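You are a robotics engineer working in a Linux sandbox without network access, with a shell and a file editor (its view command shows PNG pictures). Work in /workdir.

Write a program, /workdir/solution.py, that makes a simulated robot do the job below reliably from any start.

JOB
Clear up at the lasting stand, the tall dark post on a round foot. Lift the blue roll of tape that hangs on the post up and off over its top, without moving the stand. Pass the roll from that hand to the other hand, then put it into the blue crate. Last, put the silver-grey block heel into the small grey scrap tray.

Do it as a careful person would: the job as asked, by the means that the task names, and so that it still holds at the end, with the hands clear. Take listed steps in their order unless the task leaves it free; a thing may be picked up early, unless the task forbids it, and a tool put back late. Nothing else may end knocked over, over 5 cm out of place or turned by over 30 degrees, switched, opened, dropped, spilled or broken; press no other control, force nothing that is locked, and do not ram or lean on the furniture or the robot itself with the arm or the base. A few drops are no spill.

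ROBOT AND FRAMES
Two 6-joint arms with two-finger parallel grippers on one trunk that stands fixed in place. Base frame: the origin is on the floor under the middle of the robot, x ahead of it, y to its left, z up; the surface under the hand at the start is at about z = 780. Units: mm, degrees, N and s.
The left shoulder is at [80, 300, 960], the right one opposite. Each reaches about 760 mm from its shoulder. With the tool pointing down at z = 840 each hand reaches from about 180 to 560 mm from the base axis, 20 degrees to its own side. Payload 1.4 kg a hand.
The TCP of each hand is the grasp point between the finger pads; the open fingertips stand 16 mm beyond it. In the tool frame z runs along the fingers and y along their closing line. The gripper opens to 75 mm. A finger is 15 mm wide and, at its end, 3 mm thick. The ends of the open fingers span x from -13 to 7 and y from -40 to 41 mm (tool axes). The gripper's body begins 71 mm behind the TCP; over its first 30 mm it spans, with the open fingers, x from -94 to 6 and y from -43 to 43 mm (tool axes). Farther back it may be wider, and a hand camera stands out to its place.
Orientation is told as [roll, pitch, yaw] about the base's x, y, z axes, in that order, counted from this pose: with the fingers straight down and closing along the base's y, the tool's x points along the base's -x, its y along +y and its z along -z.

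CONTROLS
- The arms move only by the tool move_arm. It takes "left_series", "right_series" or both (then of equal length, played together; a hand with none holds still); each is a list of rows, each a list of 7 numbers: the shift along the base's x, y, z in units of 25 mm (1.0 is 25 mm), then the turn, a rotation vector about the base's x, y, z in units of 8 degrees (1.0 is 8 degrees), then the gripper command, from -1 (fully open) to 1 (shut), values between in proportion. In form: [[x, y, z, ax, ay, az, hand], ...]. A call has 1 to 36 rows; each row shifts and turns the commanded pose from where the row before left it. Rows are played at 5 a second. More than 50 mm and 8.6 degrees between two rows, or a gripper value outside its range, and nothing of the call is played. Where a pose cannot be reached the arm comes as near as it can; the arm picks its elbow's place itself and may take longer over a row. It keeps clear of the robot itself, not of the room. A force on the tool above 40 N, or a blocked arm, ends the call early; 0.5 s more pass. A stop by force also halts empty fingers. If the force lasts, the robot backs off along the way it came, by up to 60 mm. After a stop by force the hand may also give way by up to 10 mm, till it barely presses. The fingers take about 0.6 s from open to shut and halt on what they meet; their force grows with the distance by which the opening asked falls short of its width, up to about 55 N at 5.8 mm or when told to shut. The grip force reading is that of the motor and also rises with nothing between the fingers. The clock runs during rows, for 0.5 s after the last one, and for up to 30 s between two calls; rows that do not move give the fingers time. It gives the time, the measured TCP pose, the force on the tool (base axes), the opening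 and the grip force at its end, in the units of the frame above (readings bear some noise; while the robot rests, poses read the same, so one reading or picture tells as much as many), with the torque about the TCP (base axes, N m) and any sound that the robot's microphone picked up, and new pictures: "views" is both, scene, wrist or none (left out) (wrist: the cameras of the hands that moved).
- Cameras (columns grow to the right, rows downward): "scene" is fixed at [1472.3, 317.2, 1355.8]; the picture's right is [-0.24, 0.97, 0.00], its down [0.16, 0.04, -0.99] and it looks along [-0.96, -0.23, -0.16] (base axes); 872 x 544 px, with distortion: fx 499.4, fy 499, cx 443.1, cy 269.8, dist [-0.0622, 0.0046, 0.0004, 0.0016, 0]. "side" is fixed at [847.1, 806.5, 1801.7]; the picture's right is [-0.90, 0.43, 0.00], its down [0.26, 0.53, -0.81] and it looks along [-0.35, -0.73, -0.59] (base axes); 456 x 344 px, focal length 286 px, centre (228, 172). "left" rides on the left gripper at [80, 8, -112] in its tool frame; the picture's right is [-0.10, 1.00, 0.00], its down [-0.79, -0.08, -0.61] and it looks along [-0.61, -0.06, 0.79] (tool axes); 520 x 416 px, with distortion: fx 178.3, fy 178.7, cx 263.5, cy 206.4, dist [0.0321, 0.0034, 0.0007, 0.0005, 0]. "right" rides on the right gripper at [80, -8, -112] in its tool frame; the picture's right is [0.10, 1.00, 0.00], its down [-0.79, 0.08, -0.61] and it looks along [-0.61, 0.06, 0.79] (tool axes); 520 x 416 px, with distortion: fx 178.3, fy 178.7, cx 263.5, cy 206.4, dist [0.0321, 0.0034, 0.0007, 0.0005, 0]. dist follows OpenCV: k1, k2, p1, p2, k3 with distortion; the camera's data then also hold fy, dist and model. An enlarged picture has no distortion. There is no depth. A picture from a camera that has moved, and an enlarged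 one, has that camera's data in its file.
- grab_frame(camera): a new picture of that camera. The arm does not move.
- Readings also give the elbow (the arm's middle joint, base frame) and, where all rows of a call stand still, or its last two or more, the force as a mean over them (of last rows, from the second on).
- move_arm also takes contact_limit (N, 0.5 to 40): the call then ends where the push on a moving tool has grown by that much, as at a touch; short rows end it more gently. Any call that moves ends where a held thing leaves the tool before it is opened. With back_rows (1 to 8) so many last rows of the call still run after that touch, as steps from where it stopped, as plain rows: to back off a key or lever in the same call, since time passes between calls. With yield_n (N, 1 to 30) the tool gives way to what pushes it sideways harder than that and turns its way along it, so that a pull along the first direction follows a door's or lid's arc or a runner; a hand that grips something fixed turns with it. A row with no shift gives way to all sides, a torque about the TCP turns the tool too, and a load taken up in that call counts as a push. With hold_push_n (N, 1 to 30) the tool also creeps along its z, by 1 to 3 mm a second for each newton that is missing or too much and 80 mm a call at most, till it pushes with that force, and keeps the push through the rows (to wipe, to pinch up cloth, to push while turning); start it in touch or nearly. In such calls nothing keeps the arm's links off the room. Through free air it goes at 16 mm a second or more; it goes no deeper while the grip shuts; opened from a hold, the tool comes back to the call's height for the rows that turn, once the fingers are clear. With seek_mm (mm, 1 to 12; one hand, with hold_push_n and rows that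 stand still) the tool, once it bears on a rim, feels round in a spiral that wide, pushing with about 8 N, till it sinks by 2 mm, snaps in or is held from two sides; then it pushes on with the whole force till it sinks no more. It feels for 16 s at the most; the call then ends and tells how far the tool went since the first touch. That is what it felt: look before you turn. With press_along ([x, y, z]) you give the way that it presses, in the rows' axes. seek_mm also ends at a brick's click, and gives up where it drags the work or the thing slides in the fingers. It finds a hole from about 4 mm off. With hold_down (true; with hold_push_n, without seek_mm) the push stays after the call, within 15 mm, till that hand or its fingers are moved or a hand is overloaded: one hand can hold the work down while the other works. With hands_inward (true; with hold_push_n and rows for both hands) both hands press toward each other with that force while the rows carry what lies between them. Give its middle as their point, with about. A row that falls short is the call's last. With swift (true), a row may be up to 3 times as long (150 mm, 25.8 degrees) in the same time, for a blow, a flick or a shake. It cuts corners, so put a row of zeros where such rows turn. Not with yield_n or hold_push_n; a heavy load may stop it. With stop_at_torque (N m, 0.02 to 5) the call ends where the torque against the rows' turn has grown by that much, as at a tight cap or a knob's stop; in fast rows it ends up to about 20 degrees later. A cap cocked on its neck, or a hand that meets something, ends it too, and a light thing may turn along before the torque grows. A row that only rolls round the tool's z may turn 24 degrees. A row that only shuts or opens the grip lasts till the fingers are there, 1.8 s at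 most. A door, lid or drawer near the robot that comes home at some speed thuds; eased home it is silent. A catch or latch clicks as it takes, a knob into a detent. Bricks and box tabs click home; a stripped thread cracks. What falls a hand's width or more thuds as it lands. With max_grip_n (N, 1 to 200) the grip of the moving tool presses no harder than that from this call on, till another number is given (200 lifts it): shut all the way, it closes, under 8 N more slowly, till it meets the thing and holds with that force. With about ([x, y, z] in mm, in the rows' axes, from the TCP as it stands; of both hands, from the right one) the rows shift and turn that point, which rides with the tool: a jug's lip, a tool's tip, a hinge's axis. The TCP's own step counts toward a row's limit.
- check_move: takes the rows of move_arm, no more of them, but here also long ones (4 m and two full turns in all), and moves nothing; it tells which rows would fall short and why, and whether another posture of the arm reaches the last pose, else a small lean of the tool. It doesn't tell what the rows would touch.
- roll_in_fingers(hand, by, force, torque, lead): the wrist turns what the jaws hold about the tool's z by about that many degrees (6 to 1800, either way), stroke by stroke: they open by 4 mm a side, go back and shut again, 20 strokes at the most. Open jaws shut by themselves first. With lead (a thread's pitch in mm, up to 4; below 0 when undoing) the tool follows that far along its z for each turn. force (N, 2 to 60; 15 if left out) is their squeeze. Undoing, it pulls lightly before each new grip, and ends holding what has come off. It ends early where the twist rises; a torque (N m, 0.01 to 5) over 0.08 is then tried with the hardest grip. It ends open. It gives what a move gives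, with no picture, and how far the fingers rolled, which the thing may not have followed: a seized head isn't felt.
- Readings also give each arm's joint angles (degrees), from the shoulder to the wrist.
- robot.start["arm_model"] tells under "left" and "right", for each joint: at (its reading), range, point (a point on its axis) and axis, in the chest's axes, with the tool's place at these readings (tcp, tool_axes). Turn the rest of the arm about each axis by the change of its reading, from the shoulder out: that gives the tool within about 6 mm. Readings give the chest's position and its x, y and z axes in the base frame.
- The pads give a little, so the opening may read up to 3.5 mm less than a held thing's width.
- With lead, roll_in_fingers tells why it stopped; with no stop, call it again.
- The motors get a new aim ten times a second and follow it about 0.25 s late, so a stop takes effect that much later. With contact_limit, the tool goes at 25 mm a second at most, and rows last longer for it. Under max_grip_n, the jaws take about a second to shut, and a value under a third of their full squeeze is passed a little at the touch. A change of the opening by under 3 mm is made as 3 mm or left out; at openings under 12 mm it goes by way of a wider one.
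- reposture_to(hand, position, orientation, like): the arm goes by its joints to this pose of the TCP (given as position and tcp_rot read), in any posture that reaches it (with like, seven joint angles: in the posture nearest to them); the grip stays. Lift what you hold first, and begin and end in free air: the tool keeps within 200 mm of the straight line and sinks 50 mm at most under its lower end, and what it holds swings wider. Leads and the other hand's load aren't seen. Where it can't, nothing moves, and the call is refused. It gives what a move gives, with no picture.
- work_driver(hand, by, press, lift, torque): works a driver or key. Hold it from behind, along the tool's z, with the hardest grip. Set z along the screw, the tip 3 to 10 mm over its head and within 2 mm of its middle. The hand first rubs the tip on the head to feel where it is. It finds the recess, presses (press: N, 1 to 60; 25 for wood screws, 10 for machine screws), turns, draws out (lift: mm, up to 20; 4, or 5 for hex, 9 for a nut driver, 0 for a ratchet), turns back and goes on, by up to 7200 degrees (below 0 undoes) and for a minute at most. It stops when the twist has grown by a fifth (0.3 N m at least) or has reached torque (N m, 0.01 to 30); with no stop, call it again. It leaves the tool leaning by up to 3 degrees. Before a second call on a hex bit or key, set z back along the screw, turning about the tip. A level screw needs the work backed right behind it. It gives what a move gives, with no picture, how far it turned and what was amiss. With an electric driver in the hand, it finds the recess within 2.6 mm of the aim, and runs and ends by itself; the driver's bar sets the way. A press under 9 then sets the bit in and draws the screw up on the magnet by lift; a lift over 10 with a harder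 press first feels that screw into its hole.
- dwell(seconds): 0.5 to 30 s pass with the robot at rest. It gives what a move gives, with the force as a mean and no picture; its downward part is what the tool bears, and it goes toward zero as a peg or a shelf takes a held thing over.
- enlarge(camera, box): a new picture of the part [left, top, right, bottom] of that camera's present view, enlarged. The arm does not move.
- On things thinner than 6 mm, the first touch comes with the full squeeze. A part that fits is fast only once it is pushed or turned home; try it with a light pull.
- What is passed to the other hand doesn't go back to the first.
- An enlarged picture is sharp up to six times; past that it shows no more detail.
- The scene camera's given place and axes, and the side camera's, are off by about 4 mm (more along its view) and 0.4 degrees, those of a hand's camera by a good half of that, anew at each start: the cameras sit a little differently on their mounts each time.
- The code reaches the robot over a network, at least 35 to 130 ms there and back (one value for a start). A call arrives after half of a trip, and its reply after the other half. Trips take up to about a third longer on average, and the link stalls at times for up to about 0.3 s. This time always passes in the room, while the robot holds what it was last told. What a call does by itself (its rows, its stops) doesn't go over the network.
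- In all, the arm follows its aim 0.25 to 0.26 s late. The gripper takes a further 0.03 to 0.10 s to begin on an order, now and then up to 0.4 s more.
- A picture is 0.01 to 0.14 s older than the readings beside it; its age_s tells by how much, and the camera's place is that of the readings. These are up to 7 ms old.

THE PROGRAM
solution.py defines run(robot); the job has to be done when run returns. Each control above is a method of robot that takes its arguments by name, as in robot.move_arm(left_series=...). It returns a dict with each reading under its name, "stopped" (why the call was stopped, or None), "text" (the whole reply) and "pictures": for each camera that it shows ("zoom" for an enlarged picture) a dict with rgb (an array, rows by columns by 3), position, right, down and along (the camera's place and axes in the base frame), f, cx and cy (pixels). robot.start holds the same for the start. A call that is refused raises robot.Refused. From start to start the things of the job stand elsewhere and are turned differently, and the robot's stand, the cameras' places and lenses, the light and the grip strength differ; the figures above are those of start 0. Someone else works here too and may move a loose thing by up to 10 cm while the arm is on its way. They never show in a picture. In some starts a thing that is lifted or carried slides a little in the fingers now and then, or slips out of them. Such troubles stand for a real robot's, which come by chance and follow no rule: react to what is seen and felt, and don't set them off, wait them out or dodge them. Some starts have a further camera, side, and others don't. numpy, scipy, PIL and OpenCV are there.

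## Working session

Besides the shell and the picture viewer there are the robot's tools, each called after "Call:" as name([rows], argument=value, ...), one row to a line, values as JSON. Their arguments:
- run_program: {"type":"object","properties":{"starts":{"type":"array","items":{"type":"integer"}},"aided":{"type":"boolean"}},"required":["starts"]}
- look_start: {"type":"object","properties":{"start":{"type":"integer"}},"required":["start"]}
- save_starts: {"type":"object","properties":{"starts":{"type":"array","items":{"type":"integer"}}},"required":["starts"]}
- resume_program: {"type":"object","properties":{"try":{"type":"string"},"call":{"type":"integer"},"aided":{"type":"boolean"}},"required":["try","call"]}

Start 0 reads:
time_s: 0.0
left_position: [307.6, 298.3, 885.4]
left_tcp_rot: [-0.3, -0.5, -0.5]
left_ft_force: [0.0, 0.0, 0.3]
left_torque: [-0.02, -0.02, 0.01]
left_gripper_width: 75.0
left_finger_force: 0.1
left_joint angles: [0.3, 7.8, 0.0, 118.2, 53.4, 89.7, -0.2]
left_elbow: [115.9, 299.9, 1221.9]
right_position: [397.8, -299.7, 884.6]
right_tcp_rot: [0.0, -0.2, 0.4]
right_ft_force: [0.3, 0.3, 0.3]
right_torque: [0.0, -0.01, -0.02]
right_gripper_width: 75.0
right_finger_force: 0.1
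right_joint angles: [0.1, 26.8, 0.0, 93.3, 59.7, 90.0, -0.3]
right_elbow: [198.8, -299.9, 1195.9]
chest position: [-0.0, 0.0, 960.0]
chest axes: [[1.0, 0.0, 0.0], [0.0, 1.0, 0.0], [0.0, 0.0, 1.0]]
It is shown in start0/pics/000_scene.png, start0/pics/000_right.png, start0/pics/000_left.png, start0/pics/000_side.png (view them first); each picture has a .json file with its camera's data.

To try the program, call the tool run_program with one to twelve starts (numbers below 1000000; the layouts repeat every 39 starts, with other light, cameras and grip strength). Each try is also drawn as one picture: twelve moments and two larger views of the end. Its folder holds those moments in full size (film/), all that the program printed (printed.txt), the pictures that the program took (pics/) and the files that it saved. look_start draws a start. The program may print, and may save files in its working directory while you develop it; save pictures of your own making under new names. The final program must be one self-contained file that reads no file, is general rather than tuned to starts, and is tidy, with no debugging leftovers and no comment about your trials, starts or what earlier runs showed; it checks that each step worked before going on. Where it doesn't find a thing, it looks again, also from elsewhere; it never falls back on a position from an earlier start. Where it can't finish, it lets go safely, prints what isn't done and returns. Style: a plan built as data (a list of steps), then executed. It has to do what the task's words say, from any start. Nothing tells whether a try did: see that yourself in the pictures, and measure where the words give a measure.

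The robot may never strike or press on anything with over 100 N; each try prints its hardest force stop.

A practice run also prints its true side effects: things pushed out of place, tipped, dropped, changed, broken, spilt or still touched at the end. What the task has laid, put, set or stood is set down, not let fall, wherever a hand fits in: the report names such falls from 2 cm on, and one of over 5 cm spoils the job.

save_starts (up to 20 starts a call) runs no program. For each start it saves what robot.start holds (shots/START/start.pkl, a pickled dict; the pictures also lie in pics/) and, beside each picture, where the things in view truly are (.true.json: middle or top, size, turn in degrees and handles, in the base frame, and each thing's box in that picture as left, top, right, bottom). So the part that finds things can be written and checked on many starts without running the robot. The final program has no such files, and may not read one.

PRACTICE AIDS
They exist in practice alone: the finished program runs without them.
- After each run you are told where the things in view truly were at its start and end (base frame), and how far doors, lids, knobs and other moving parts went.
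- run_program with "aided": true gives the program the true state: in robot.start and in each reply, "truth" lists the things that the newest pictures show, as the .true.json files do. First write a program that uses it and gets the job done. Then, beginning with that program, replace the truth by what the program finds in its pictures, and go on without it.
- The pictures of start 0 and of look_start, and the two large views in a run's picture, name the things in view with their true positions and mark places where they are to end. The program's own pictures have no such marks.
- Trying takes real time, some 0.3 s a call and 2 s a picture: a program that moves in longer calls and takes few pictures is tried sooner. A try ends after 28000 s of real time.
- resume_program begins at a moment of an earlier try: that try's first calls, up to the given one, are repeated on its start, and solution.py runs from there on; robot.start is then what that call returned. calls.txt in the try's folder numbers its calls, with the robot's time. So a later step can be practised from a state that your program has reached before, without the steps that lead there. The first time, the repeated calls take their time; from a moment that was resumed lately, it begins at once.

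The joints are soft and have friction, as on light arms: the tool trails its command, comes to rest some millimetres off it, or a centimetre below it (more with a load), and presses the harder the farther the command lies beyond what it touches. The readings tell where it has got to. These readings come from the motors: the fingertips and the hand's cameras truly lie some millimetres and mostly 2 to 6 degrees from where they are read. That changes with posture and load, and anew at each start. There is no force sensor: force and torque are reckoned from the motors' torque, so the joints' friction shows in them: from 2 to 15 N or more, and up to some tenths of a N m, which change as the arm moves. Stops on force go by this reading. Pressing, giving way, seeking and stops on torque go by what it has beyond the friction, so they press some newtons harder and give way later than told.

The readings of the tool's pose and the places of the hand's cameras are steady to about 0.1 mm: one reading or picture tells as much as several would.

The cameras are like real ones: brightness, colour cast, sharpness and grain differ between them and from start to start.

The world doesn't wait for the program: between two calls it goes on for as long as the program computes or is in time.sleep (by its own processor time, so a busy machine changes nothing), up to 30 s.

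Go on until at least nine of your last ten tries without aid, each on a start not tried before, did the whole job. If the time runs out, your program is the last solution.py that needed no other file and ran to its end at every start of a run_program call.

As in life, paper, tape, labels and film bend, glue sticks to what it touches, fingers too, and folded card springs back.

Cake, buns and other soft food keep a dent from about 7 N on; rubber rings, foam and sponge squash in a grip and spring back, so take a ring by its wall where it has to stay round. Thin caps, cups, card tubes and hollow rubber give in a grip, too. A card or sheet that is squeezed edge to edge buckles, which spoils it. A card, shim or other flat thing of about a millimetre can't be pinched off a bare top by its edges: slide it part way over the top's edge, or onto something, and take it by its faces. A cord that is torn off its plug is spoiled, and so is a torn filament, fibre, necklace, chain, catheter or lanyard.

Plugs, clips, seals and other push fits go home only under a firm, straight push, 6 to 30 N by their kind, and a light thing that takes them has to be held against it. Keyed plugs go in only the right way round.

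```bash
cd /workdir; ls -laR . | head -60; cat start0/pics/*.json; nproc; free -g; python3 -c "import cv2, scipy, numpy; print(cv2.__version__, scipy.__version__, numpy.__version__)"
```

```text
.:
total 16
drwxr-xr-x  4 agent agent 4096 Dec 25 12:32 .
drwxr-xr-x 22 root  root  4096 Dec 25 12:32 ..
drwxr-xr-x  2 agent agent 4096 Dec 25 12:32 pics
drwxr-xr-x  3 agent agent 4096 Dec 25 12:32 start0

./pics:
total 8
drwxr-xr-x 2 agent agent 4096 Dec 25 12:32 .
drwxr-xr-x 4 agent agent 4096 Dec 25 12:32 ..

./start0:
total 12
drwxr-xr-x 3 agent agent 4096 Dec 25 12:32 .
drwxr-xr-x 4 agent agent 4096 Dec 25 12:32 ..
drwxr-xr-x 2 agent agent 4096 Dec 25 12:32 pics

./start0/pics:
total 1268
drwxr-xr-x 2 agent agent   4096 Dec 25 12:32 .
drwxr-xr-x 3 agent agent   4096 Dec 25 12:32 ..
-rw-r--r-- 1 agent agent    272 Jan  1  1970 000_left.json
-rw-r--r-- 1 agent agent 273836 Jan  1  1970 000_left.png
-rw-r--r-- 1 agent agent    274 Jan  1  1970 000_right.json
-rw-r--r-- 1 agent agent 261583 Jan  1  1970 000_right.png
-rw-r--r-- 1 agent agent    273 Jan  1  1970 000_scene.json
-rw-r--r-- 1 agent agent 523267 Jan  1  1970 000_scene.png
-rw-r--r-- 1 agent agent    195 Jan  1  1970 000_side.json
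-rw-r--r-- 1 agent agent 210601 Jan  1  1970 000_side.png
{"position": [226.6, 307.1, 996.4], "right": [0.1068, 0.9942, -0.005], "down": [0.7803, -0.0807, 0.6203], "along": [0.6163, -0.0702, -0.7844], "f": 178.3, "cx": 263.5, "cy": 206.4, "fy": 178.7, "dist": [0.0321, 0.0034, 0.0007, 0.0005, 0], "model": "radial", "age_s": 0.03}{"position": [318.5, -308.2, 994.9], "right": [-0.1039, 0.9946, -0.0014], "down": [0.7838, 0.0828, 0.6155], "along": [0.6123, 0.0629, -0.7881], "f": 178.3, "cx": 263.5, "cy": 206.4, "fy": 178.7, "dist": [0.0321, 0.0034, 0.0007, 0.0005, 0], "model": "radial", "age_s": 0.052}{"position": [1472.3, 317.2, 1355.8], "right": [-0.237, 0.9715, 0.0], "down": [0.157, 0.0383, -0.9869], "along": [-0.9587, -0.2339, -0.1616], "f": 499.4, "cx": 443.1, "cy": 269.8, "fy": 499.0, "dist": [-0.0622, 0.0046, 0.0004, 0.0016, 0], "model": "radial", "age_s": 0.073}{"position": [847.1, 806.5, 1801.7], "right": [-0.9019, 0.432, 0.0], "down": [0.2556, 0.5336, -0.8062], "along": [-0.3482, -0.7271, -0.5917], "f": 285.6, "cx": 228.0, "cy": 172.0, "age_s": 0.084}2
               total        used        free      shared  buff/cache   available
Mem:               3           0           3           0           0           3
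Swap:              0           0           0
4.12.0 1.16.1 2.3.5
```

View /workdir/start0/pics/000_scene.png

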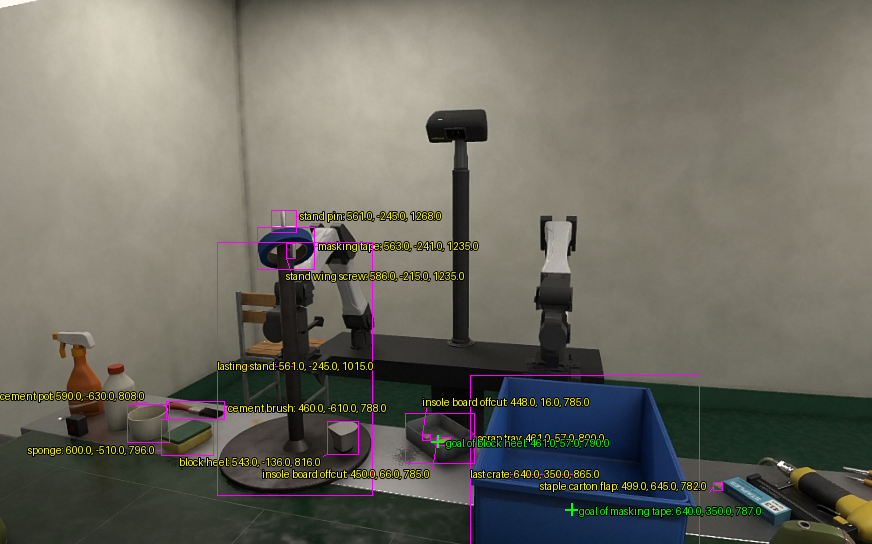

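View /workdir/start0/pics/000_right.png

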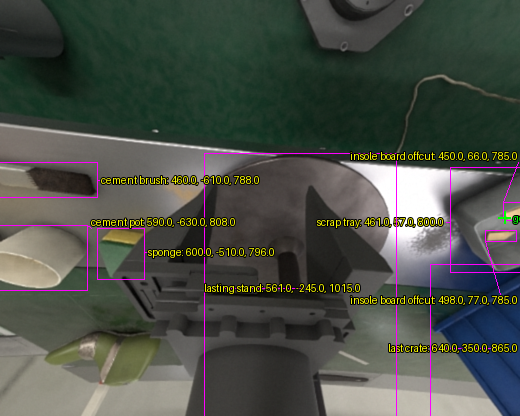

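View /workdir/start0/pics/000_left.png

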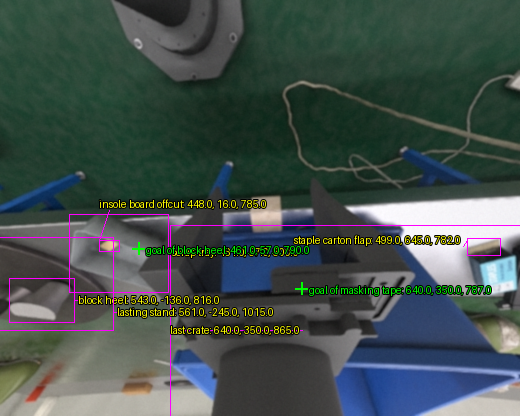

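View /workdir/start0/pics/000_side.png

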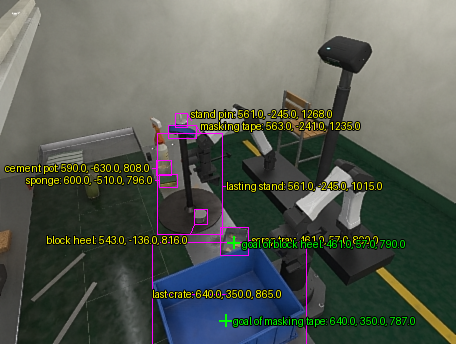

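Call:
save_starts(starts=[0,1,2,3,4,5,6,7,8,9,10,11,12,13,14,15,16,17,18,19])

```text
shots/0: start.pkl, pics/000_scene.true.json, pics/000_right.true.json, pics/000_left.true.json, pics/000_side.true.json
shots/1: start.pkl, pics/000_scene.true.json, pics/000_right.true.json, pics/000_left.true.json, pics/000_side.true.json
shots/2: start.pkl, pics/000_scene.true.json, pics/000_right.true.json, pics/000_left.true.json, pics/000_side.true.json
shots/3: start.pkl, pics/000_scene.true.json, pics/000_right.true.json, pics/000_left.true.json, pics/000_side.true.json
shots/4: start.pkl, pics/000_scene.true.json, pics/000_right.true.json, pics/000_left.true.json, pics/000_side.true.json
shots/5: start.pkl, pics/000_scene.true.json, pics/000_right.true.json, pics/000_left.true.json, pics/000_side.true.json
shots/6: start.pkl, pics/000_scene.true.json, pics/000_right.true.json, pics/000_left.true.json, pics/000_side.true.json
shots/7: start.pkl, pics/000_scene.true.json, pics/000_right.true.json, pics/000_left.true.json, pics/000_side.true.json
shots/8: start.pkl, pics/000_scene.true.json, pics/000_right.true.json, pics/000_left.true.json, pics/000_side.true.json
shots/9: start.pkl, pics/000_scene.true.json, pics/000_right.true.json, pics/000_left.true.json, pics/000_side.true.json
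shots/10: start.pkl, pics/000_scene.true.json, pics/000_right.true.json, pics/000_left.true.json, pics/000_side.true.json
shots/11: start.pkl, pics/000_scene.true.json, pics/000_right.true.json, pics/000_left.true.json, pics/000_side.true.json
shots/12: start.pkl, pics/000_scene.true.json, pics/000_right.true.json, pics/000_left.true.json, pics/000_side.true.json
shots/13: start.pkl, pics/000_scene.true.json, pics/000_right.true.json, pics/000_left.true.json, pics/000_side.true.json
shots/14: start.pkl, pics/000_scene.true.json, pics/000_right.true.json, pics/000_left.true.json, pics/000_side.true.json
shots/15: start.pkl, pics/000_scene.true.json, pics/000_right.true.json, pics/000_left.true.json, pics/000_side.true.json
shots/16: start.pkl, pics/000_scene.true.json, pics/000_right.true.json, pics/000_left.true.json, pics/000_side.true.json
shots/17: start.pkl, pics/000_scene.true.json, pics/000_right.true.json, pics/000_left.true.json, pics/000_side.true.json
shots/18: start.pkl, pics/000_scene.true.json, pics/000_right.true.json, pics/000_left.true.json, pics/000_side.true.json
shots/19: start.pkl, pics/000_scene.true.json, pics/000_right.true.json, pics/000_left.true.json, pics/000_side.true.json
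```

```bash
cd /workdir; ls -R shots/0; cat shots/0/pics/000_scene.true.json; echo; python3 -c "
import pickle
d=pickle.load(open('shots/0/start.pkl','rb'))
for k,v in d.items():
    if k=='pictures':
        for c,p in v.items(): print(c,{a:(b.shape if a=='rgb' else b) for a,b in p.items()})
    else: print(k,':',v)
"
```

```text
shots/0:
pics
start.pkl

shots/0/pics:
000_left.json
000_left.png
000_left.true.json
000_right.json
000_right.png
000_right.true.json
000_scene.json
000_scene.png
000_scene.true.json
000_side.json
000_side.png
000_side.true.json
{"time_s": 0.0, "things": [{"name": "masking tape", "centre": [563.0, -241.0, 1235.0], "size": [112.0, 112.0, 25.0], "yaw": -92.0, "tilt": 41, "foot_top_z": [1174.0, 1296.0], "box": [257, 227, 314, 269]}, {"name": "last crate", "centre": [640.0, 350.0, 865.0], "size": [400.0, 300.0, 170.0], "yaw": 0.0, "tilt": 0, "foot_top_z": [780.0, 950.0], "box": [470, 375, 699, 565]}, {"name": "block heel", "centre": [543.0, -136.0, 816.0], "size": [56.0, 59.0, 50.0], "yaw": -32.0, "tilt": 0, "foot_top_z": [791.0, 841.0], "box": [327, 421, 358, 454]}, {"name": "scrap tray", "centre": [461.0, 57.0, 800.0], "size": [140.0, 100.0, 40.0], "yaw": -129.0, "tilt": 0, "foot_top_z": [780.0, 820.0], "box": [405, 413, 474, 463]}, {"name": "lasting stand", "centre": [561.0, -245.0, 1015.0], "size": [330.0, 330.0, 470.0], "yaw": -90.0, "tilt": 0, "foot_top_z": [780.0, 1250.0], "box": [217, 242, 372, 495]}, {"name": "insole board offcut", "centre": [450.0, 66.0, 785.0], "size": [34.0, 18.0, 3.0], "yaw": -48.0, "tilt": 0, "foot_top_z": [784.0, 787.0], "box": [436, 437, 450, 445]}, {"name": "sponge", "centre": [600.0, -510.0, 796.0], "corners": [[649.0, -488.0, 783.0], [561.0, -473.0, 783.0], [551.0, -532.0, 797.0], [639.0, -547.0, 809.0]], "top_z":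 812.0, "box": [161, 419, 213, 455]}, {"name": "insole board offcut", "centre": [498.0, 77.0, 785.0], "size": [34.0, 18.0, 3.0], "yaw": -81.0, "tilt": 0, "foot_top_z": [784.0, 787.0]}, {"name": "insole board offcut", "centre": [448.0, 16.0, 785.0], "size": [34.0, 18.0, 3.0], "yaw": -63.0, "tilt": 0, "foot_top_z": [784.0, 787.0], "box": [422, 434, 430, 440]}, {"name": "cement brush", "centre": [460.0, -610.0, 788.0], "size": [175.0, 30.0, 16.0], "yaw": 86.0, "tilt": 0, "foot_top_z": [780.0, 796.0], "handles": [[456.0, -662.0, 788.0]], "box": [166, 401, 224, 419]}, {"name": "cement pot", "centre": [590.0, -630.0, 808.0], "size": [88.0, 86.0, 55.0], "yaw": -90.0, "tilt": 0, "foot_top_z": [780.0, 835.0], "box": [127, 404, 169, 442]}, {"name": "stand wing screw", "centre": [586.0, -215.0, 1235.0], "handles": [[589.0, -210.0, 1235.0]], "moves": "turns", "axis": [-0.62, -0.78, 0.0], "pivot": [572.0, -232.0, 1235.0], "now": 0.4, "shut_open": [0.0, 180.0], "box": [286, 243, 295, 258]}, {"name": "staple carton flap", "centre": [499.0, 645.0, 782.0], "handles": [[491.0, 640.0, 782.0]], "moves": "turns", "axis": [0.54, -0.84, 0.0], "pivot": [507.0, 651.0, 781.0], "now": 86.0, "shut_open": [0.0, 88.0], "box": [713, 482, 722, 490]}, {"name": "stand pin", "centre": [561.0, -245.0, 1268.0], "moves": "turns", "axis": [0.0, 0.0, 1.0], "pivot": [561.0, -245.0, 1280.0], "now": 0.5, "shut_open": [0.0, 360.0], "box": [271, 210, 296, 232]}]}
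stopped : None
text : time_s: 0.0
left_position: [307.6, 298.3, 885.4]
left_tcp_rot: [-0.3, -0.5, -0.5]
left_ft_force: [0.0, 0.0, 0.3]
left_torque: [-0.02, -0.02, 0.01]
left_gripper_width: 75.0
left_finger_force: 0.1
left_joint angles: [0.3, 7.8, 0.0, 118.2, 53.4, 89.7, -0.2]
left_elbow: [115.9, 299.9, 1221.9]
right_position: [397.8, -299.7, 884.6]
right_tcp_rot: [0.0, -0.2, 0.4]
right_ft_force: [0.3, 0.3, 0.3]
right_torque: [0.0, -0.01, -0.02]
right_gripper_width: 75.0
right_finger_force: 0.1
right_joint angles: [0.1, 26.8, 0.0, 93.3, 59.7, 90.0, -0.3]
right_elbow: [198.8, -299.9, 1195.9]
chest position: [-0.0, 0.0, 960.0]
chest axes: [[1.0, 0.0, 0.0], [0.0, 1.0, 0.0], [0.0, 0.0, 1.0]]
time_s : 0.0
left_position : [307.6, 298.3, 885.4]
left_tcp_rot : [-0.3, -0.5, -0.5]
left_ft_force : [0.0, 0.0, 0.3]
left_torque : [-0.02, -0.02, 0.01]
left_gripper_width : 75.0
left_finger_force : 0.1
left_joint angles : [0.3, 7.8, 0.0, 118.2, 53.4, 89.7, -0.2]
left_elbow : [115.9, 299.9, 1221.9]
right_position : [397.8, -299.7, 884.6]
right_tcp_rot : [0.0, -0.2, 0.4]
right_ft_force : [0.3, 0.3, 0.3]
right_torque : [0.0, -0.01, -0.02]
right_gripper_width : 75.0
right_finger_force : 0.1
right_joint angles : [0.1, 26.8, 0.0, 93.3, 59.7, 90.0, -0.3]
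right_elbow : [198.8, -299.9, 1195.9]
chest position : [-0.0, 0.0, 960.0]
chest axes : [[1.0, 0.0, 0.0], [0.0, 1.0, 0.0], [0.0, 0.0, 1.0]]
scene {'position': array([1472.3,  317.2, 1355.8]), 'right': array([-0.237 ,  0.9715,  0.    ]), 'down': array([ 0.157 ,  0.0383, -0.9869]), 'along': array([-0.9587, -0.2339, -0.1616]), 'f': 499.4, 'cx': 443.1, 'cy': 269.8, 'fy': 499.0, 'dist': array([-0.0622,  0.0046,  0.0004,  0.0016,  0.    ]), 'model': 'radial', 'age_s': 0.073, 'rgb': (544, 872, 3)}
right {'position': array([ 318.5, -308.2,  994.9]), 'right': array([-0.1039,  0.9946, -0.0014]), 'down': array([0.7838, 0.0828, 0.6155]), 'along': array([ 0.6123,  0.0629, -0.7881]), 'f': 178.3, 'cx': 263.5, 'cy': 206.4, 'fy': 178.7, 'dist': array([0.0321, 0.0034, 0.0007, 0.0005, 0.    ]), 'model': 'radial', 'age_s': 0.052, 'rgb': (416, 520, 3)}
left {'position': array([226.6, 307.1, 996.4]), 'right': array([ 0.1068,  0.9942, -0.005 ]), 'down': array([ 0.7803, -0.0807,  0.6203]), 'along': array([ 0.6163, -0.0702, -0.7844]), 'f': 178.3, 'cx': 263.5, 'cy': 206.4, 'fy': 178.7, 'dist': array([0.0321, 0.0034, 0.0007, 0.0005, 0.    ]), 'model': 'radial', 'age_s': 0.03, 'rgb': (416, 520, 3)}
side {'position': array([ 847.1,  806.5, 1801.7]), 'right': array([-0.9019,  0.432 ,  0.    ]), 'down': array([ 0.2556,  0.5336, -0.8062]), 'along': array([-0.3482, -0.7271, -0.5917]), 'f': 285.6, 'cx': 228.0, 'cy': 172.0, 'age_s': 0.084, 'rgb': (344, 456, 3)}
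arm_model : {'left': {'at': [0.25, 7.83, 0.0, 118.23, 53.44, 89.69, -0.25], 'range': [[-148.0, 173.0], [-88.0, 118.0], [0.0, 0.0], [2.0, 175.0], [-88.0, 88.0], [2.0, 178.0], [-118.0, 118.0]], 'point': [[60.0, 300.0, -40.9], [80.0, 299.9, 0.0], [80.0, 299.9, 0.0], [116.0, 299.7, 261.5], [349.3, 298.7, 165.9], [389.5, 298.5, 92.2], [350.3, 298.5, 56.6]], 'axis': [[0.0, 0.0, -1.0], [0.0044, 1.0, 0.0], [0.0, 0.0, 0.0], [0.0044, 1.0, 0.0], [0.0044, 1.0, 0.0], [1.0, -0.0044, 0.0088], [-0.0088, 0.0054, 0.9999]], 'slides': [False, False, False, False, False, False, False], 'tcp': [307.5, 298.2, -74.8], 'tool_axes': [[-0.9999, 0.0087, -0.0088], [0.0088, 0.9999, -0.0053], [0.0088, -0.0054, -0.9999]]}, 'right': {'at': [0.12, 26.77, 0.0, 93.3, 59.72, 89.99, -0.27], 'range': [[-148.0, 173.0], [-88.0, 118.0], [0.0, 0.0], [2.0, 175.0], [-88.0, 88.0], [2.0, 178.0], [-118.0, 118.0]], 'point': [[60.0, -300.0, -40.9], [80.0, -299.9, 0.0], [80.0, -299.9, 0.0], [198.9, -299.7, 235.7], [441.0, -299.2, 164.9], [480.8, -299.1, 91.0], [441.4, -299.2, 55.6]], 'axis': [[0.0, 0.0, 1.0], [-0.0021, 1.0, 0.0], [0.0, 0.0, 0.0], [-0.0021, 1.0, 0.0], [-0.0021, 1.0, 0.0], [-1.0, -0.0021, -0.0036], [0.0036, 0.0001, -1.0]], 'slides': [False, False, False, False, False, False, False], 'tcp': [397.9, -299.5, -75.6], 'tool_axes': [[-1.0, -0.0068, -0.0036], [-0.0068, 1.0, 0.0001], [0.0036, 0.0001, -1.0]]}}
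```

Call:
save_starts(starts=[20,21,22,23,24,25,26,27,28,29,30,31,32,33,34,35,36,37,38,39])

```text
shots/20: start.pkl, pics/000_scene.true.json, pics/000_right.true.json, pics/000_left.true.json, pics/000_side.true.json
shots/21: start.pkl, pics/000_scene.true.json, pics/000_right.true.json, pics/000_left.true.json, pics/000_side.true.json
shots/22: start.pkl, pics/000_scene.true.json, pics/000_right.true.json, pics/000_left.true.json, pics/000_side.true.json
shots/23: start.pkl, pics/000_scene.true.json, pics/000_right.true.json, pics/000_left.true.json, pics/000_side.true.json
shots/24: start.pkl, pics/000_scene.true.json, pics/000_right.true.json, pics/000_left.true.json, pics/000_side.true.json
shots/25: start.pkl, pics/000_scene.true.json, pics/000_right.true.json, pics/000_left.true.json, pics/000_side.true.json
shots/26: start.pkl, pics/000_scene.true.json, pics/000_right.true.json, pics/000_left.true.json, pics/000_side.true.json
shots/27: start.pkl, pics/000_scene.true.json, pics/000_right.true.json, pics/000_left.true.json, pics/000_side.true.json
shots/28: start.pkl, pics/000_scene.true.json, pics/000_right.true.json, pics/000_left.true.json, pics/000_side.true.json
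shots/29: start.pkl, pics/000_scene.true.json, pics/000_right.true.json, pics/000_left.true.json, pics/000_side.true.json
shots/30: start.pkl, pics/000_scene.true.json, pics/000_right.true.json, pics/000_left.true.json, pics/000_side.true.json
shots/31: start.pkl, pics/000_scene.true.json, pics/000_right.true.json, pics/000_left.true.json, pics/000_side.true.json
shots/32: start.pkl, pics/000_scene.true.json, pics/000_right.true.json, pics/000_left.true.json, pics/000_side.true.json
shots/33: start.pkl, pics/000_scene.true.json, pics/000_right.true.json, pics/000_left.true.json, pics/000_side.true.json
shots/34: start.pkl, pics/000_scene.true.json, pics/000_right.true.json, pics/000_left.true.json, pics/000_side.true.json
shots/35: start.pkl, pics/000_scene.true.json, pics/000_right.true.json, pics/000_left.true.json, pics/000_side.true.json
shots/36: start.pkl, pics/000_scene.true.json, pics/000_right.true.json, pics/000_left.true.json, pics/000_side.true.json
shots/37: start.pkl, pics/000_scene.true.json, pics/000_right.true.json, pics/000_left.true.json, pics/000_side.true.json
shots/38: start.pkl, pics/000_scene.true.json, pics/000_right.true.json, pics/000_left.true.json, pics/000_side.true.json
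shots/39: start.pkl, pics/000_scene.true.json, pics/000_right.true.json, pics/000_left.true.json, pics/000_side.true.json
```

```bash
cd /workdir; cat > summ.py <<'E'
import pickle,json,glob,sys
for s in range(40):
    d=pickle.load(open(f'shots/{s}/start.pkl','rb'))
    T={}
    for f in glob.glob(f'shots/{s}/pics/*.true.json'):
        for t in json.load(open(f))['things']: T.setdefault(t['name'],t)
    o=f'{s:2d} '
    for n in ['masking tape','lasting stand','block heel','scrap tray','last crate']:
        t=T.get(n)
        if t: o+=f"{n.split()[-1]} {[int(x) for x in t['centre']]} y{t.get('yaw'):.0f}"+(f" t{t['tilt']}" if t.get('tilt') else '')+' | '
        else: o+=n+' -- | '
    print(o, 'side' in d['pictures'])
print()
for s in range(40):
    d=pickle.load(open(f'shots/{s}/start.pkl','rb'))
    T={}
    for f in glob.glob(f'shots/{s}/pics/*.true.json'):
        for t in json.load(open(f))['things']: T.setdefault(t['name'],t)
    print(s,[ [int(x) for x in T[n]['size']] for n in ['masking tape','lasting stand','block heel','scrap tray','last crate'] if n in T],d['left_position'],d['right_position'],d['chest position'],d['pictures']['scene']['position'], T.get('stand wing screw',{}).get('axis'))
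E
python3 summ.py
```

```text
 0 tape [563, -241, 1235] y-92 t41 | stand [561, -245, 1015] y-90 | heel [543, -136, 816] y-32 | tray [461, 57, 800] y-129 | crate [640, 350, 865] y0 |  True
 1 tape [513, -341, 1235] y-92 t41 | stand [511, -345, 1015] y-90 | heel [493, -236, 816] y-32 | tray [533, -44, 800] y51 | crate [590, 250, 865] y0 |  True
 2 tape [513, -341, 1235] y-92 t41 | stand [511, -345, 1015] y-90 | heel [493, -236, 816] y-32 | tray [466, 2, 800] y-83 | crate [590, 250, 865] y0 |  True
 3 tape [613, -291, 1235] y-92 t41 | stand [611, -295, 1015] y-90 | heel [593, -186, 816] y-32 | tray [571, -13, 800] y-102 | crate [690, 300, 865] y0 |  True
 4 tape [513, -341, 1235] y-92 t41 | stand [511, -345, 1015] y-90 | heel [493, -236, 816] y-32 | tray [435, -69, 800] y-135 | crate [590, 250, 865] y0 |  True
 5 tape [563, -341, 1235] y-92 t41 | stand [561, -345, 1015] y-90 | heel [543, -236, 816] y-32 | tray [586, -73, 800] y-17 | crate [640, 250, 865] y0 |  True
 6 tape [513, -441, 1235] y-92 t41 | stand [511, -445, 1015] y-90 | heel [493, -336, 816] y-32 | tray [475, -172, 800] y-128 | crate [590, 150, 865] y0 |  True
 7 tape [513, -341, 1235] y-92 t41 | stand [511, -345, 1015] y-90 | heel [493, -236, 816] y-32 | tray [408, -49, 800] y70 | crate [590, 250, 865] y0 |  True
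 8 tape [513, -341, 1235] y-92 t41 | stand [511, -345, 1015] y-90 | heel [493, -236, 816] y-32 | tray [523, -7, 800] y83 | crate [590, 250, 865] y0 |  True
 9 tape [563, -241, 1235] y-92 t41 | stand [561, -245, 1015] y-90 | heel [543, -136, 816] y-32 | tray [501, 83, 800] y-155 | crate [640, 350, 865] y0 |  True
10 tape [513, -341, 1235] y-92 t41 | stand [511, -345, 1015] y-90 | heel [493, -236, 816] y-32 | tray [434, -53, 800] y166 | crate [590, 250, 865] y0 |  True
11 tape [563, -241, 1235] y-92 t41 | stand [561, -245, 1015] y-90 | heel [543, -136, 816] y-32 | tray [584, 79, 800] y-21 | crate [640, 350, 865] y0 |  True
12 tape [513, -341, 1235] y-92 t41 | stand [511, -345, 1015] y-90 | heel [493, -236, 816] y-32 | tray [500, -74, 800] y67 | crate [590, 250, 865] y0 |  True
13 tape [513, -341, 1235] y-92 t41 | stand [511, -345, 1015] y-90 | heel [493, -236, 816] y-32 | tray [472, -49, 800] y-104 | crate [590, 250, 865] y0 |  True
14 tape [563, -291, 1235] y-92 t41 | stand [561, -295, 1015] y-90 | heel [543, -186, 816] y-32 | tray [583, 20, 800] y130 | crate [640, 300, 865] y0 |  True
15 tape [563, -241, 1235] y-92 t41 | stand [561, -245, 1015] y-90 | heel [543, -136, 816] y-32 | tray [501, 64, 800] y-145 | crate [640, 350, 865] y0 |  True
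16 tape [513, -341, 1235] y-92 t41 | stand [511, -345, 1015] y-90 | heel [493, -236, 816] y-32 | tray [561, -19, 800] y86 | crate [590, 250, 865] y0 |  True
17 tape [513, -341, 1235] y-92 t41 | stand [511, -345, 1015] y-90 | heel [493, -236, 816] y-32 | tray [516, -19, 800] y-16 | crate [590, 250, 865] y0 |  True
18 tape [513, -341, 1235] y-92 t41 | stand [511, -345, 1015] y-90 | heel [493, -236, 816] y-32 | tray [408, 25, 800] y0 | crate [590, 250, 865] y0 |  True
19 tape [513, -391, 1235] y-92 t41 | stand [511, -395, 1015] y-90 | heel [493, -286, 816] y-32 | tray [390, -134, 800] y-92 | crate [590, 200, 865] y0 |  True
20 tape [513, -391, 1235] y-92 t41 | stand [511, -395, 1015] y-90 | heel [493, -286, 816] y-32 | tray [497, -105, 800] y111 | crate [590, 200, 865] y0 |  True
21 tape [513, -341, 1235] y-92 t41 | stand [511, -345, 1015] y-90 | heel [493, -236, 816] y-32 | tray [537, -40, 800] y162 | crate [590, 250, 865] y0 |  True
22 tape [513, -341, 1235] y-92 t41 | stand [511, -345, 1015] y-90 | heel [493, -236, 816] y-32 | tray [460, 7, 800] y31 | crate [590, 250, 865] y0 |  True
23 tape [513, -341, 1235] y-92 t41 | stand [511, -345, 1015] y-90 | heel [493, -236, 816] y-32 | tray [561, -28, 800] y-106 | crate [590, 250, 865] y0 |  True
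24 tape [563, -441, 1235] y-92 t41 | stand [561, -445, 1015] y-90 | heel [543, -336, 816] y-32 | tray [541, -108, 800] y174 | crate [640, 150, 865] y0 |  True
25 tape [513, -341, 1235] y-92 t41 | stand [511, -345, 1015] y-90 | heel [493, -236, 816] y-32 | tray [456, -36, 800] y75 | crate [590, 250, 865] y0 |  True
26 tape [563, -291, 1235] y-92 t41 | stand [561, -295, 1015] y-90 | heel [543, -186, 816] y-32 | tray [580, -33, 800] y30 | crate [640, 300, 865] y0 |  True
27 tape [513, -441, 1235] y-92 t41 | stand [511, -445, 1015] y-90 | heel [493, -336, 816] y-32 | tray [387, -126, 800] y-88 | crate [590, 150, 865] y0 |  True
28 tape [613, -341, 1235] y-92 t41 | stand [611, -345, 1015] y-90 | heel [593, -236, 816] y-32 | tray [574, -23, 800] y16 | crate [690, 250, 865] y0 |  True
29 tape [513, -341, 1235] y-92 t41 | stand [511, -345, 1015] y-90 | heel [493, -236, 816] y-32 | tray [494, 14, 800] y159 | crate [590, 250, 865] y0 |  True
30 tape [513, -341, 1235] y-92 t41 | stand [511, -345, 1015] y-90 | heel [493, -236, 816] y-32 | tray [417, 19, 800] y167 | crate [590, 250, 865] y0 |  True
31 tape [563, -341, 1235] y-92 t41 | stand [561, -345, 1015] y-90 | heel [543, -236, 816] y-32 | tray [608, -105, 800] y7 | crate [640, 250, 865] y0 |  True
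32 tape [513, -341, 1235] y-92 t41 | stand [511, -345, 1015] y-90 | heel [493, -236, 816] y-32 | tray [459, -10, 800] y-46 | crate [590, 250, 865] y0 |  True
33 tape [563, -391, 1235] y-92 t41 | stand [561, -395, 1015] y-90 | heel [543, -286, 816] y-32 | tray [604, -90, 800] y-112 | crate [640, 200, 865] y0 |  True
34 tape [563, -391, 1235] y-92 t41 | stand [561, -395, 1015] y-90 | heel [543, -286, 816] y-32 | tray [542, -106, 800] y-105 | crate [640, 200, 865] y0 |  True
35 tape [613, -391, 1235] y-92 t41 | stand [611, -395, 1015] y-90 | heel [593, -286, 816] y-32 | tray [588, -71, 800] y-164 | crate [690, 200, 865] y0 |  True
36 tape [613, -341, 1235] y-92 t41 | stand [611, -345, 1015] y-90 | heel [593, -236, 816] y-32 | tray [578, -80, 800] y-52 | crate [690, 250, 865] y0 |  True
37 tape [563, -391, 1235] y-92 t41 | stand [561, -395, 1015] y-90 | heel [543, -286, 816] y-32 | tray [588, -132, 800] y-165 | crate [640, 200, 865] y0 |  True
38 tape [513, -341, 1235] y-92 t41 | stand [511, -345, 1015] y-90 | heel [493, -236, 816] y-32 | tray [395, -2, 800] y-94 | crate [590, 250, 865] y0 |  True
39 tape [563, -241, 1235] y-92 t41 | stand [561, -245, 1015] y-90 | heel [543, -136, 816] y-32 | tray [461, 57, 800] y-129 | crate [640, 350, 865] y0 |  True

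0 [[112, 112, 25], [330, 330, 470], [56, 59, 50], [140, 100, 40], [400, 300, 170]] [307.6, 298.3, 885.4] [397.8, -299.7, 884.6] [-0.0, 0.0, 960.0] [1472.3  317.2 1355.8] [-0.62, -0.78, 0.0]
1 [[112, 112, 25], [330, 330, 470], [56, 59, 50], [140, 100, 40], [400, 300, 170]] [497.7, 296.5, 884.0] [306.6, -298.5, 884.5] [-0.2, 0.1, 960.0] [1434.2  207.9 1477.4] None
2 [[112, 112, 25], [330, 330, 470], [56, 59, 50], [140, 100, 40], [400, 300, 170]] [498.9, 297.5, 890.5] [308.6, -300.7, 885.2] [0.1, -0.0, 959.9] [1427.1  238.7 1419.1] None
3 [[112, 112, 25], [330, 330, 470], [56, 59, 50], [140, 100, 40], [400, 300, 170]] [305.1, 297.7, 889.1] [397.8, -298.5, 884.2] [-0.0, -0.1, 960.0] [1471.5  453.3 1370.1] [-0.62, -0.78, 0.0]
4 [[112, 112, 25], [330, 330, 470], [56, 59, 50], [140, 100, 40], [400, 300, 170]] [498.2, 299.0, 885.6] [306.4, -297.6, 884.4] [-0.0, -0.1, 960.1] [1423.1  182.7 1431.2] [-0.62, -0.78, 0.0]
5 [[112, 112, 25], [330, 330, 470], [56, 59, 50], [140, 100, 40], [400, 300, 170]] [302.9, 297.9, 892.5] [395.4, -297.8, 885.4] [-0.3, -0.1, 960.1] [1646.3  723.2 1478.6] [-0.62, -0.78, 0.0]
6 [[112, 112, 25], [330, 330, 470], [56, 59, 50], [140, 100, 40], [400, 300, 170]] [378.4, 410.0, 885.4] [398.7, -299.7, 884.4] [-0.2, -0.1, 960.0] [1484.8  151.5 1448.8] None
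7 [[112, 112, 25], [330, 330, 470], [56, 59, 50], [140, 100, 40], [400, 300, 170]] [497.5, 296.9, 885.9] [306.6, -301.0, 884.4] [-0.0, -0.2, 960.0] [1366.1  310.7 1464.7] [-0.62, -0.78, 0.0]
8 [[112, 112, 25], [330, 330, 470], [56, 59, 50], [140, 100, 40], [400, 300, 170]] [498.9, 297.1, 885.6] [307.3, -298.3, 884.4] [0.2, -0.0, 960.2] [1201.5 -657.3 1457. ] [-0.62, -0.78, 0.0]
9 [[112, 112, 25], [330, 330, 470], [56, 59, 50], [140, 100, 40], [400, 300, 170]] [306.1, 297.8, 884.3] [397.3, -299.4, 884.3] [0.0, -0.3, 959.9] [1442.7 -167.2 1539.6] [-0.62, -0.78, 0.0]
10 [[112, 112, 25], [330, 330, 470], [56, 59, 50], [140, 100, 40], [400, 300, 170]] [496.8, 298.9, 885.7] [305.8, -298.4, 884.2] [-0.1, -0.0, 960.1] [1010.4 -817.1 1363.1] [-0.62, -0.78, 0.0]
11 [[112, 112, 25], [330, 330, 470], [56, 59, 50], [140, 100, 40], [400, 300, 170]] [308.2, 298.1, 884.9] [397.5, -299.8, 884.1] [0.0, 0.1, 960.1] [1382.2 -342.8 1591.1] [-0.62, -0.78, 0.0]
12 [[112, 112, 25], [330, 330, 470], [56, 59, 50], [140, 100, 40], [400, 300, 170]] [497.0, 298.7, 885.9] [307.6, -299.4, 884.6] [-0.1, 0.1, 960.1] [1764.   344.5 1511.4] None
13 [[112, 112, 25], [330, 330, 470], [56, 59, 50], [140, 100, 40], [400, 300, 170]] [497.4, 301.1, 864.0] [306.4, -298.5, 884.4] [0.1, 0.0, 960.0] [1239.6  611.3 1409.5] [-0.62, -0.78, 0.0]
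14 [[112, 112, 25], [330, 330, 470], [56, 59, 50], [140, 100, 40], [400, 300, 170]] [306.7, 297.9, 886.0] [394.4, -296.8, 885.5] [0.1, -0.1, 960.0] [1398.7  495.7 1497.1] [-0.62, -0.78, 0.0]
15 [[112, 112, 25], [330, 330, 470], [56, 59, 50], [140, 100, 40], [400, 300, 170]] [304.3, 297.9, 890.9] [397.0, -299.5, 884.4] [0.0, -0.1, 959.9] [ 934.1 -725.9 1600.5] None
16 [[112, 112, 25], [330, 330, 470], [56, 59, 50], [140, 100, 40], [400, 300, 170]] [499.4, 299.5, 873.7] [303.3, -298.4, 884.6] [0.1, -0.0, 959.9] [ 980.9 -830.4 1449.5] [-0.62, -0.78, 0.0]
17 [[112, 112, 25], [330, 330, 470], [56, 59, 50], [140, 100, 40], [400, 300, 170]] [496.8, 296.9, 885.3] [306.0, -297.4, 884.4] [-0.2, -0.1, 960.0] [1732.4  374.7 1582.7] None
18 [[112, 112, 25], [330, 330, 470], [56, 59, 50], [140, 100, 40], [400, 300, 170]] [496.5, 297.0, 885.5] [305.9, -297.9, 884.1] [-0.0, 0.1, 959.9] [1225.8 -610.7 1373.1] [-0.62, -0.78, 0.0]
19 [[112, 112, 25], [330, 330, 470], [56, 59, 50], [140, 100, 40], [400, 300, 170]] [483.3, 198.4, 885.6] [398.6, -298.3, 884.2] [-0.0, -0.0, 959.9] [1289.5  437.5 1423.2] [-0.62, -0.78, 0.0]
20 [[112, 112, 25], [330, 330, 470], [56, 59, 50], [140, 100, 40], [400, 300, 170]] [484.6, 198.0, 885.6] [398.0, -297.7, 884.7] [0.1, 0.0, 960.1] [1104.7  674.1 1497.8] [-0.62, -0.78, 0.0]
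21 [[112, 112, 25], [330, 330, 470], [56, 59, 50], [140, 100, 40], [400, 300, 170]] [497.5, 297.4, 888.1] [308.0, -298.2, 884.6] [0.2, -0.1, 960.0] [1323.2  426.4 1557. ] [-0.62, -0.78, 0.0]
22 [[112, 112, 25], [330, 330, 470], [56, 59, 50], [140, 100, 40], [400, 300, 170]] [497.9, 302.0, 866.1] [308.5, -298.3, 884.9] [0.1, 0.2, 960.0] [1356.5 -458.7 1343.5] [-0.62, -0.78, 0.0]
23 [[112, 112, 25], [330, 330, 470], [56, 59, 50], [140, 100, 40], [400, 300, 170]] [498.0, 298.6, 886.2] [306.4, -298.8, 884.3] [-0.0, 0.0, 960.0] [1419.8  162.9 1546.2] None
24 [[112, 112, 25], [330, 330, 470], [56, 59, 50], [140, 100, 40], [400, 300, 170]] [305.3, 302.6, 885.1] [398.2, -299.3, 884.3] [0.1, -0.1, 960.1] [-553.  -860.7 1443.2] [-0.62, -0.78, 0.0]
25 [[112, 112, 25], [330, 330, 470], [56, 59, 50], [140, 100, 40], [400, 300, 170]] [497.1, 297.6, 861.2] [306.5, -298.1, 884.5] [0.0, 0.1, 960.0] [1330.5  452.  1445.7] [-0.62, -0.78, 0.0]
26 [[112, 112, 25], [330, 330, 470], [56, 59, 50], [140, 100, 40], [400, 300, 170]] [305.7, 298.7, 886.3] [398.7, -298.1, 885.7] [0.0, 0.0, 960.1] [1035.5 -774.4 1486.7] [-0.62, -0.78, 0.0]
27 [[112, 112, 25], [330, 330, 470], [56, 59, 50], [140, 100, 40], [400, 300, 170]] [379.0, 406.4, 884.8] [395.9, -298.5, 884.0] [0.0, -0.1, 960.0] [1353.6  424.3 1369.4] None
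28 [[112, 112, 25], [330, 330, 470], [56, 59, 50], [140, 100, 40], [400, 300, 170]] [306.9, 301.0, 885.4] [398.3, -298.5, 884.5] [0.1, -0.0, 960.0] [1496.7  342.5 1375.3] [-0.62, -0.78, 0.0]
29 [[112, 112, 25], [330, 330, 470], [56, 59, 50], [140, 100, 40], [400, 300, 170]] [497.6, 297.6, 883.3] [307.9, -299.7, 884.5] [-0.0, 0.0, 960.0] [1354.6 -405.4 1512.2] [-0.62, -0.78, 0.0]
30 [[112, 112, 25], [330, 330, 470], [56, 59, 50], [140, 100, 40], [400, 300, 170]] [498.6, 296.9, 885.6] [304.7, -297.4, 884.1] [0.1, 0.1, 960.2] [1781.7  -63.4 1466.5] [-0.62, -0.78, 0.0]
31 [[112, 112, 25], [330, 330, 470], [56, 59, 50], [140, 100, 40], [400, 300, 170]] [497.1, 298.4, 888.2] [397.3, -298.1, 884.0] [0.1, -0.0, 960.2] [1382.1  412.9 1553.2] [-0.62, -0.78, 0.0]
32 [[112, 112, 25], [330, 330, 470], [56, 59, 50], [140, 100, 40], [400, 300, 170]] [498.1, 297.2, 885.4] [306.0, -298.7, 884.5] [0.0, 0.0, 960.0] [1442.2   21.4 1468.7] [-0.62, -0.78, 0.0]
33 [[112, 112, 25], [330, 330, 470], [56, 59, 50], [140, 100, 40], [400, 300, 170]] [306.9, 297.9, 884.9] [397.7, -298.6, 884.1] [-0.1, 0.2, 960.2] [1465.8  189.4 1553.1] [-0.62, -0.78, 0.0]
34 [[112, 112, 25], [330, 330, 470], [56, 59, 50], [140, 100, 40], [400, 300, 170]] [306.0, 298.5, 885.0] [397.8, -296.5, 884.2] [0.0, 0.0, 960.0] [ 145.1  751.1 1588.9] [-0.62, -0.78, 0.0]
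35 [[112, 112, 25], [330, 330, 470], [56, 59, 50], [140, 100, 40], [400, 300, 170]] [302.5, 298.0, 893.2] [396.3, -298.8, 884.0] [0.0, 0.2, 959.9] [1560.4  141.8 1382.5] [-0.62, -0.78, 0.0]
36 [[112, 112, 25], [330, 330, 470], [56, 59, 50], [140, 100, 40], [400, 300, 170]] [306.8, 297.9, 885.0] [397.8, -297.7, 884.5] [-0.0, 0.1, 959.9] [1614.8  759.2 1588.4] [-0.62, -0.78, 0.0]
37 [[112, 112, 25], [330, 330, 470], [56, 59, 50], [140, 100, 40], [400, 300, 170]] [307.0, 297.7, 885.3] [397.4, -300.1, 884.5] [-0.1, 0.0, 959.9] [1701.2  554.  1592.7] [-0.62, -0.78, 0.0]
38 [[112, 112, 25], [330, 330, 470], [56, 59, 50], [140, 100, 40], [400, 300, 170]] [497.2, 296.0, 885.7] [305.5, -299.3, 884.2] [0.2, 0.0, 960.0] [1375.1  321.8 1388.2] [-0.62, -0.78, 0.0]
39 [[112, 112, 25], [330, 330, 470], [56, 59, 50], [140, 100, 40], [400, 300, 170]] [307.5, 298.2, 885.3] [397.9, -299.3, 884.5] [0.0, -0.0, 960.0] [1473.6   45.4 1461.8] [-0.62, -0.78, 0.0]
```

```bash
cd /workdir; mkdir -p v; cat > mont.py <<'E'
import cv2,numpy as np,sys
def mont(files,cols,out,scale=1.0,labels=None):
    ims=[cv2.imread(f) if isinstance(f,str) else f for f in files]
    ims=[cv2.resize(i,None,fx=scale,fy=scale,interpolation=cv2.INTER_AREA if scale<1 else cv2.INTER_CUBIC) for i in ims]
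    h=max(i.shape[0] for i in ims); w=max(i.shape[1] for i in ims)
    rows=(len(ims)+cols-1)//cols
    M=np.zeros((rows*h,cols*w,3),np.uint8)
    for k,i in enumerate(ims):
        r,c=divmod(k,cols); M[r*h:r*h+i.shape[0],c*w:c*w+i.shape[1]]=i
        if labels: cv2.putText(M,str(labels[k]),(c*w+4,r*h+16),0,0.55,(0,255,255),2)
    cv2.imwrite(out,M)
E
python3 -c "
from mont import *
mont([f'shots/{s}/pics/000_scene.png' for s in range(12)],3,'v/a.png',0.7,list(range(12)))
"
```

```text
(no output)
```

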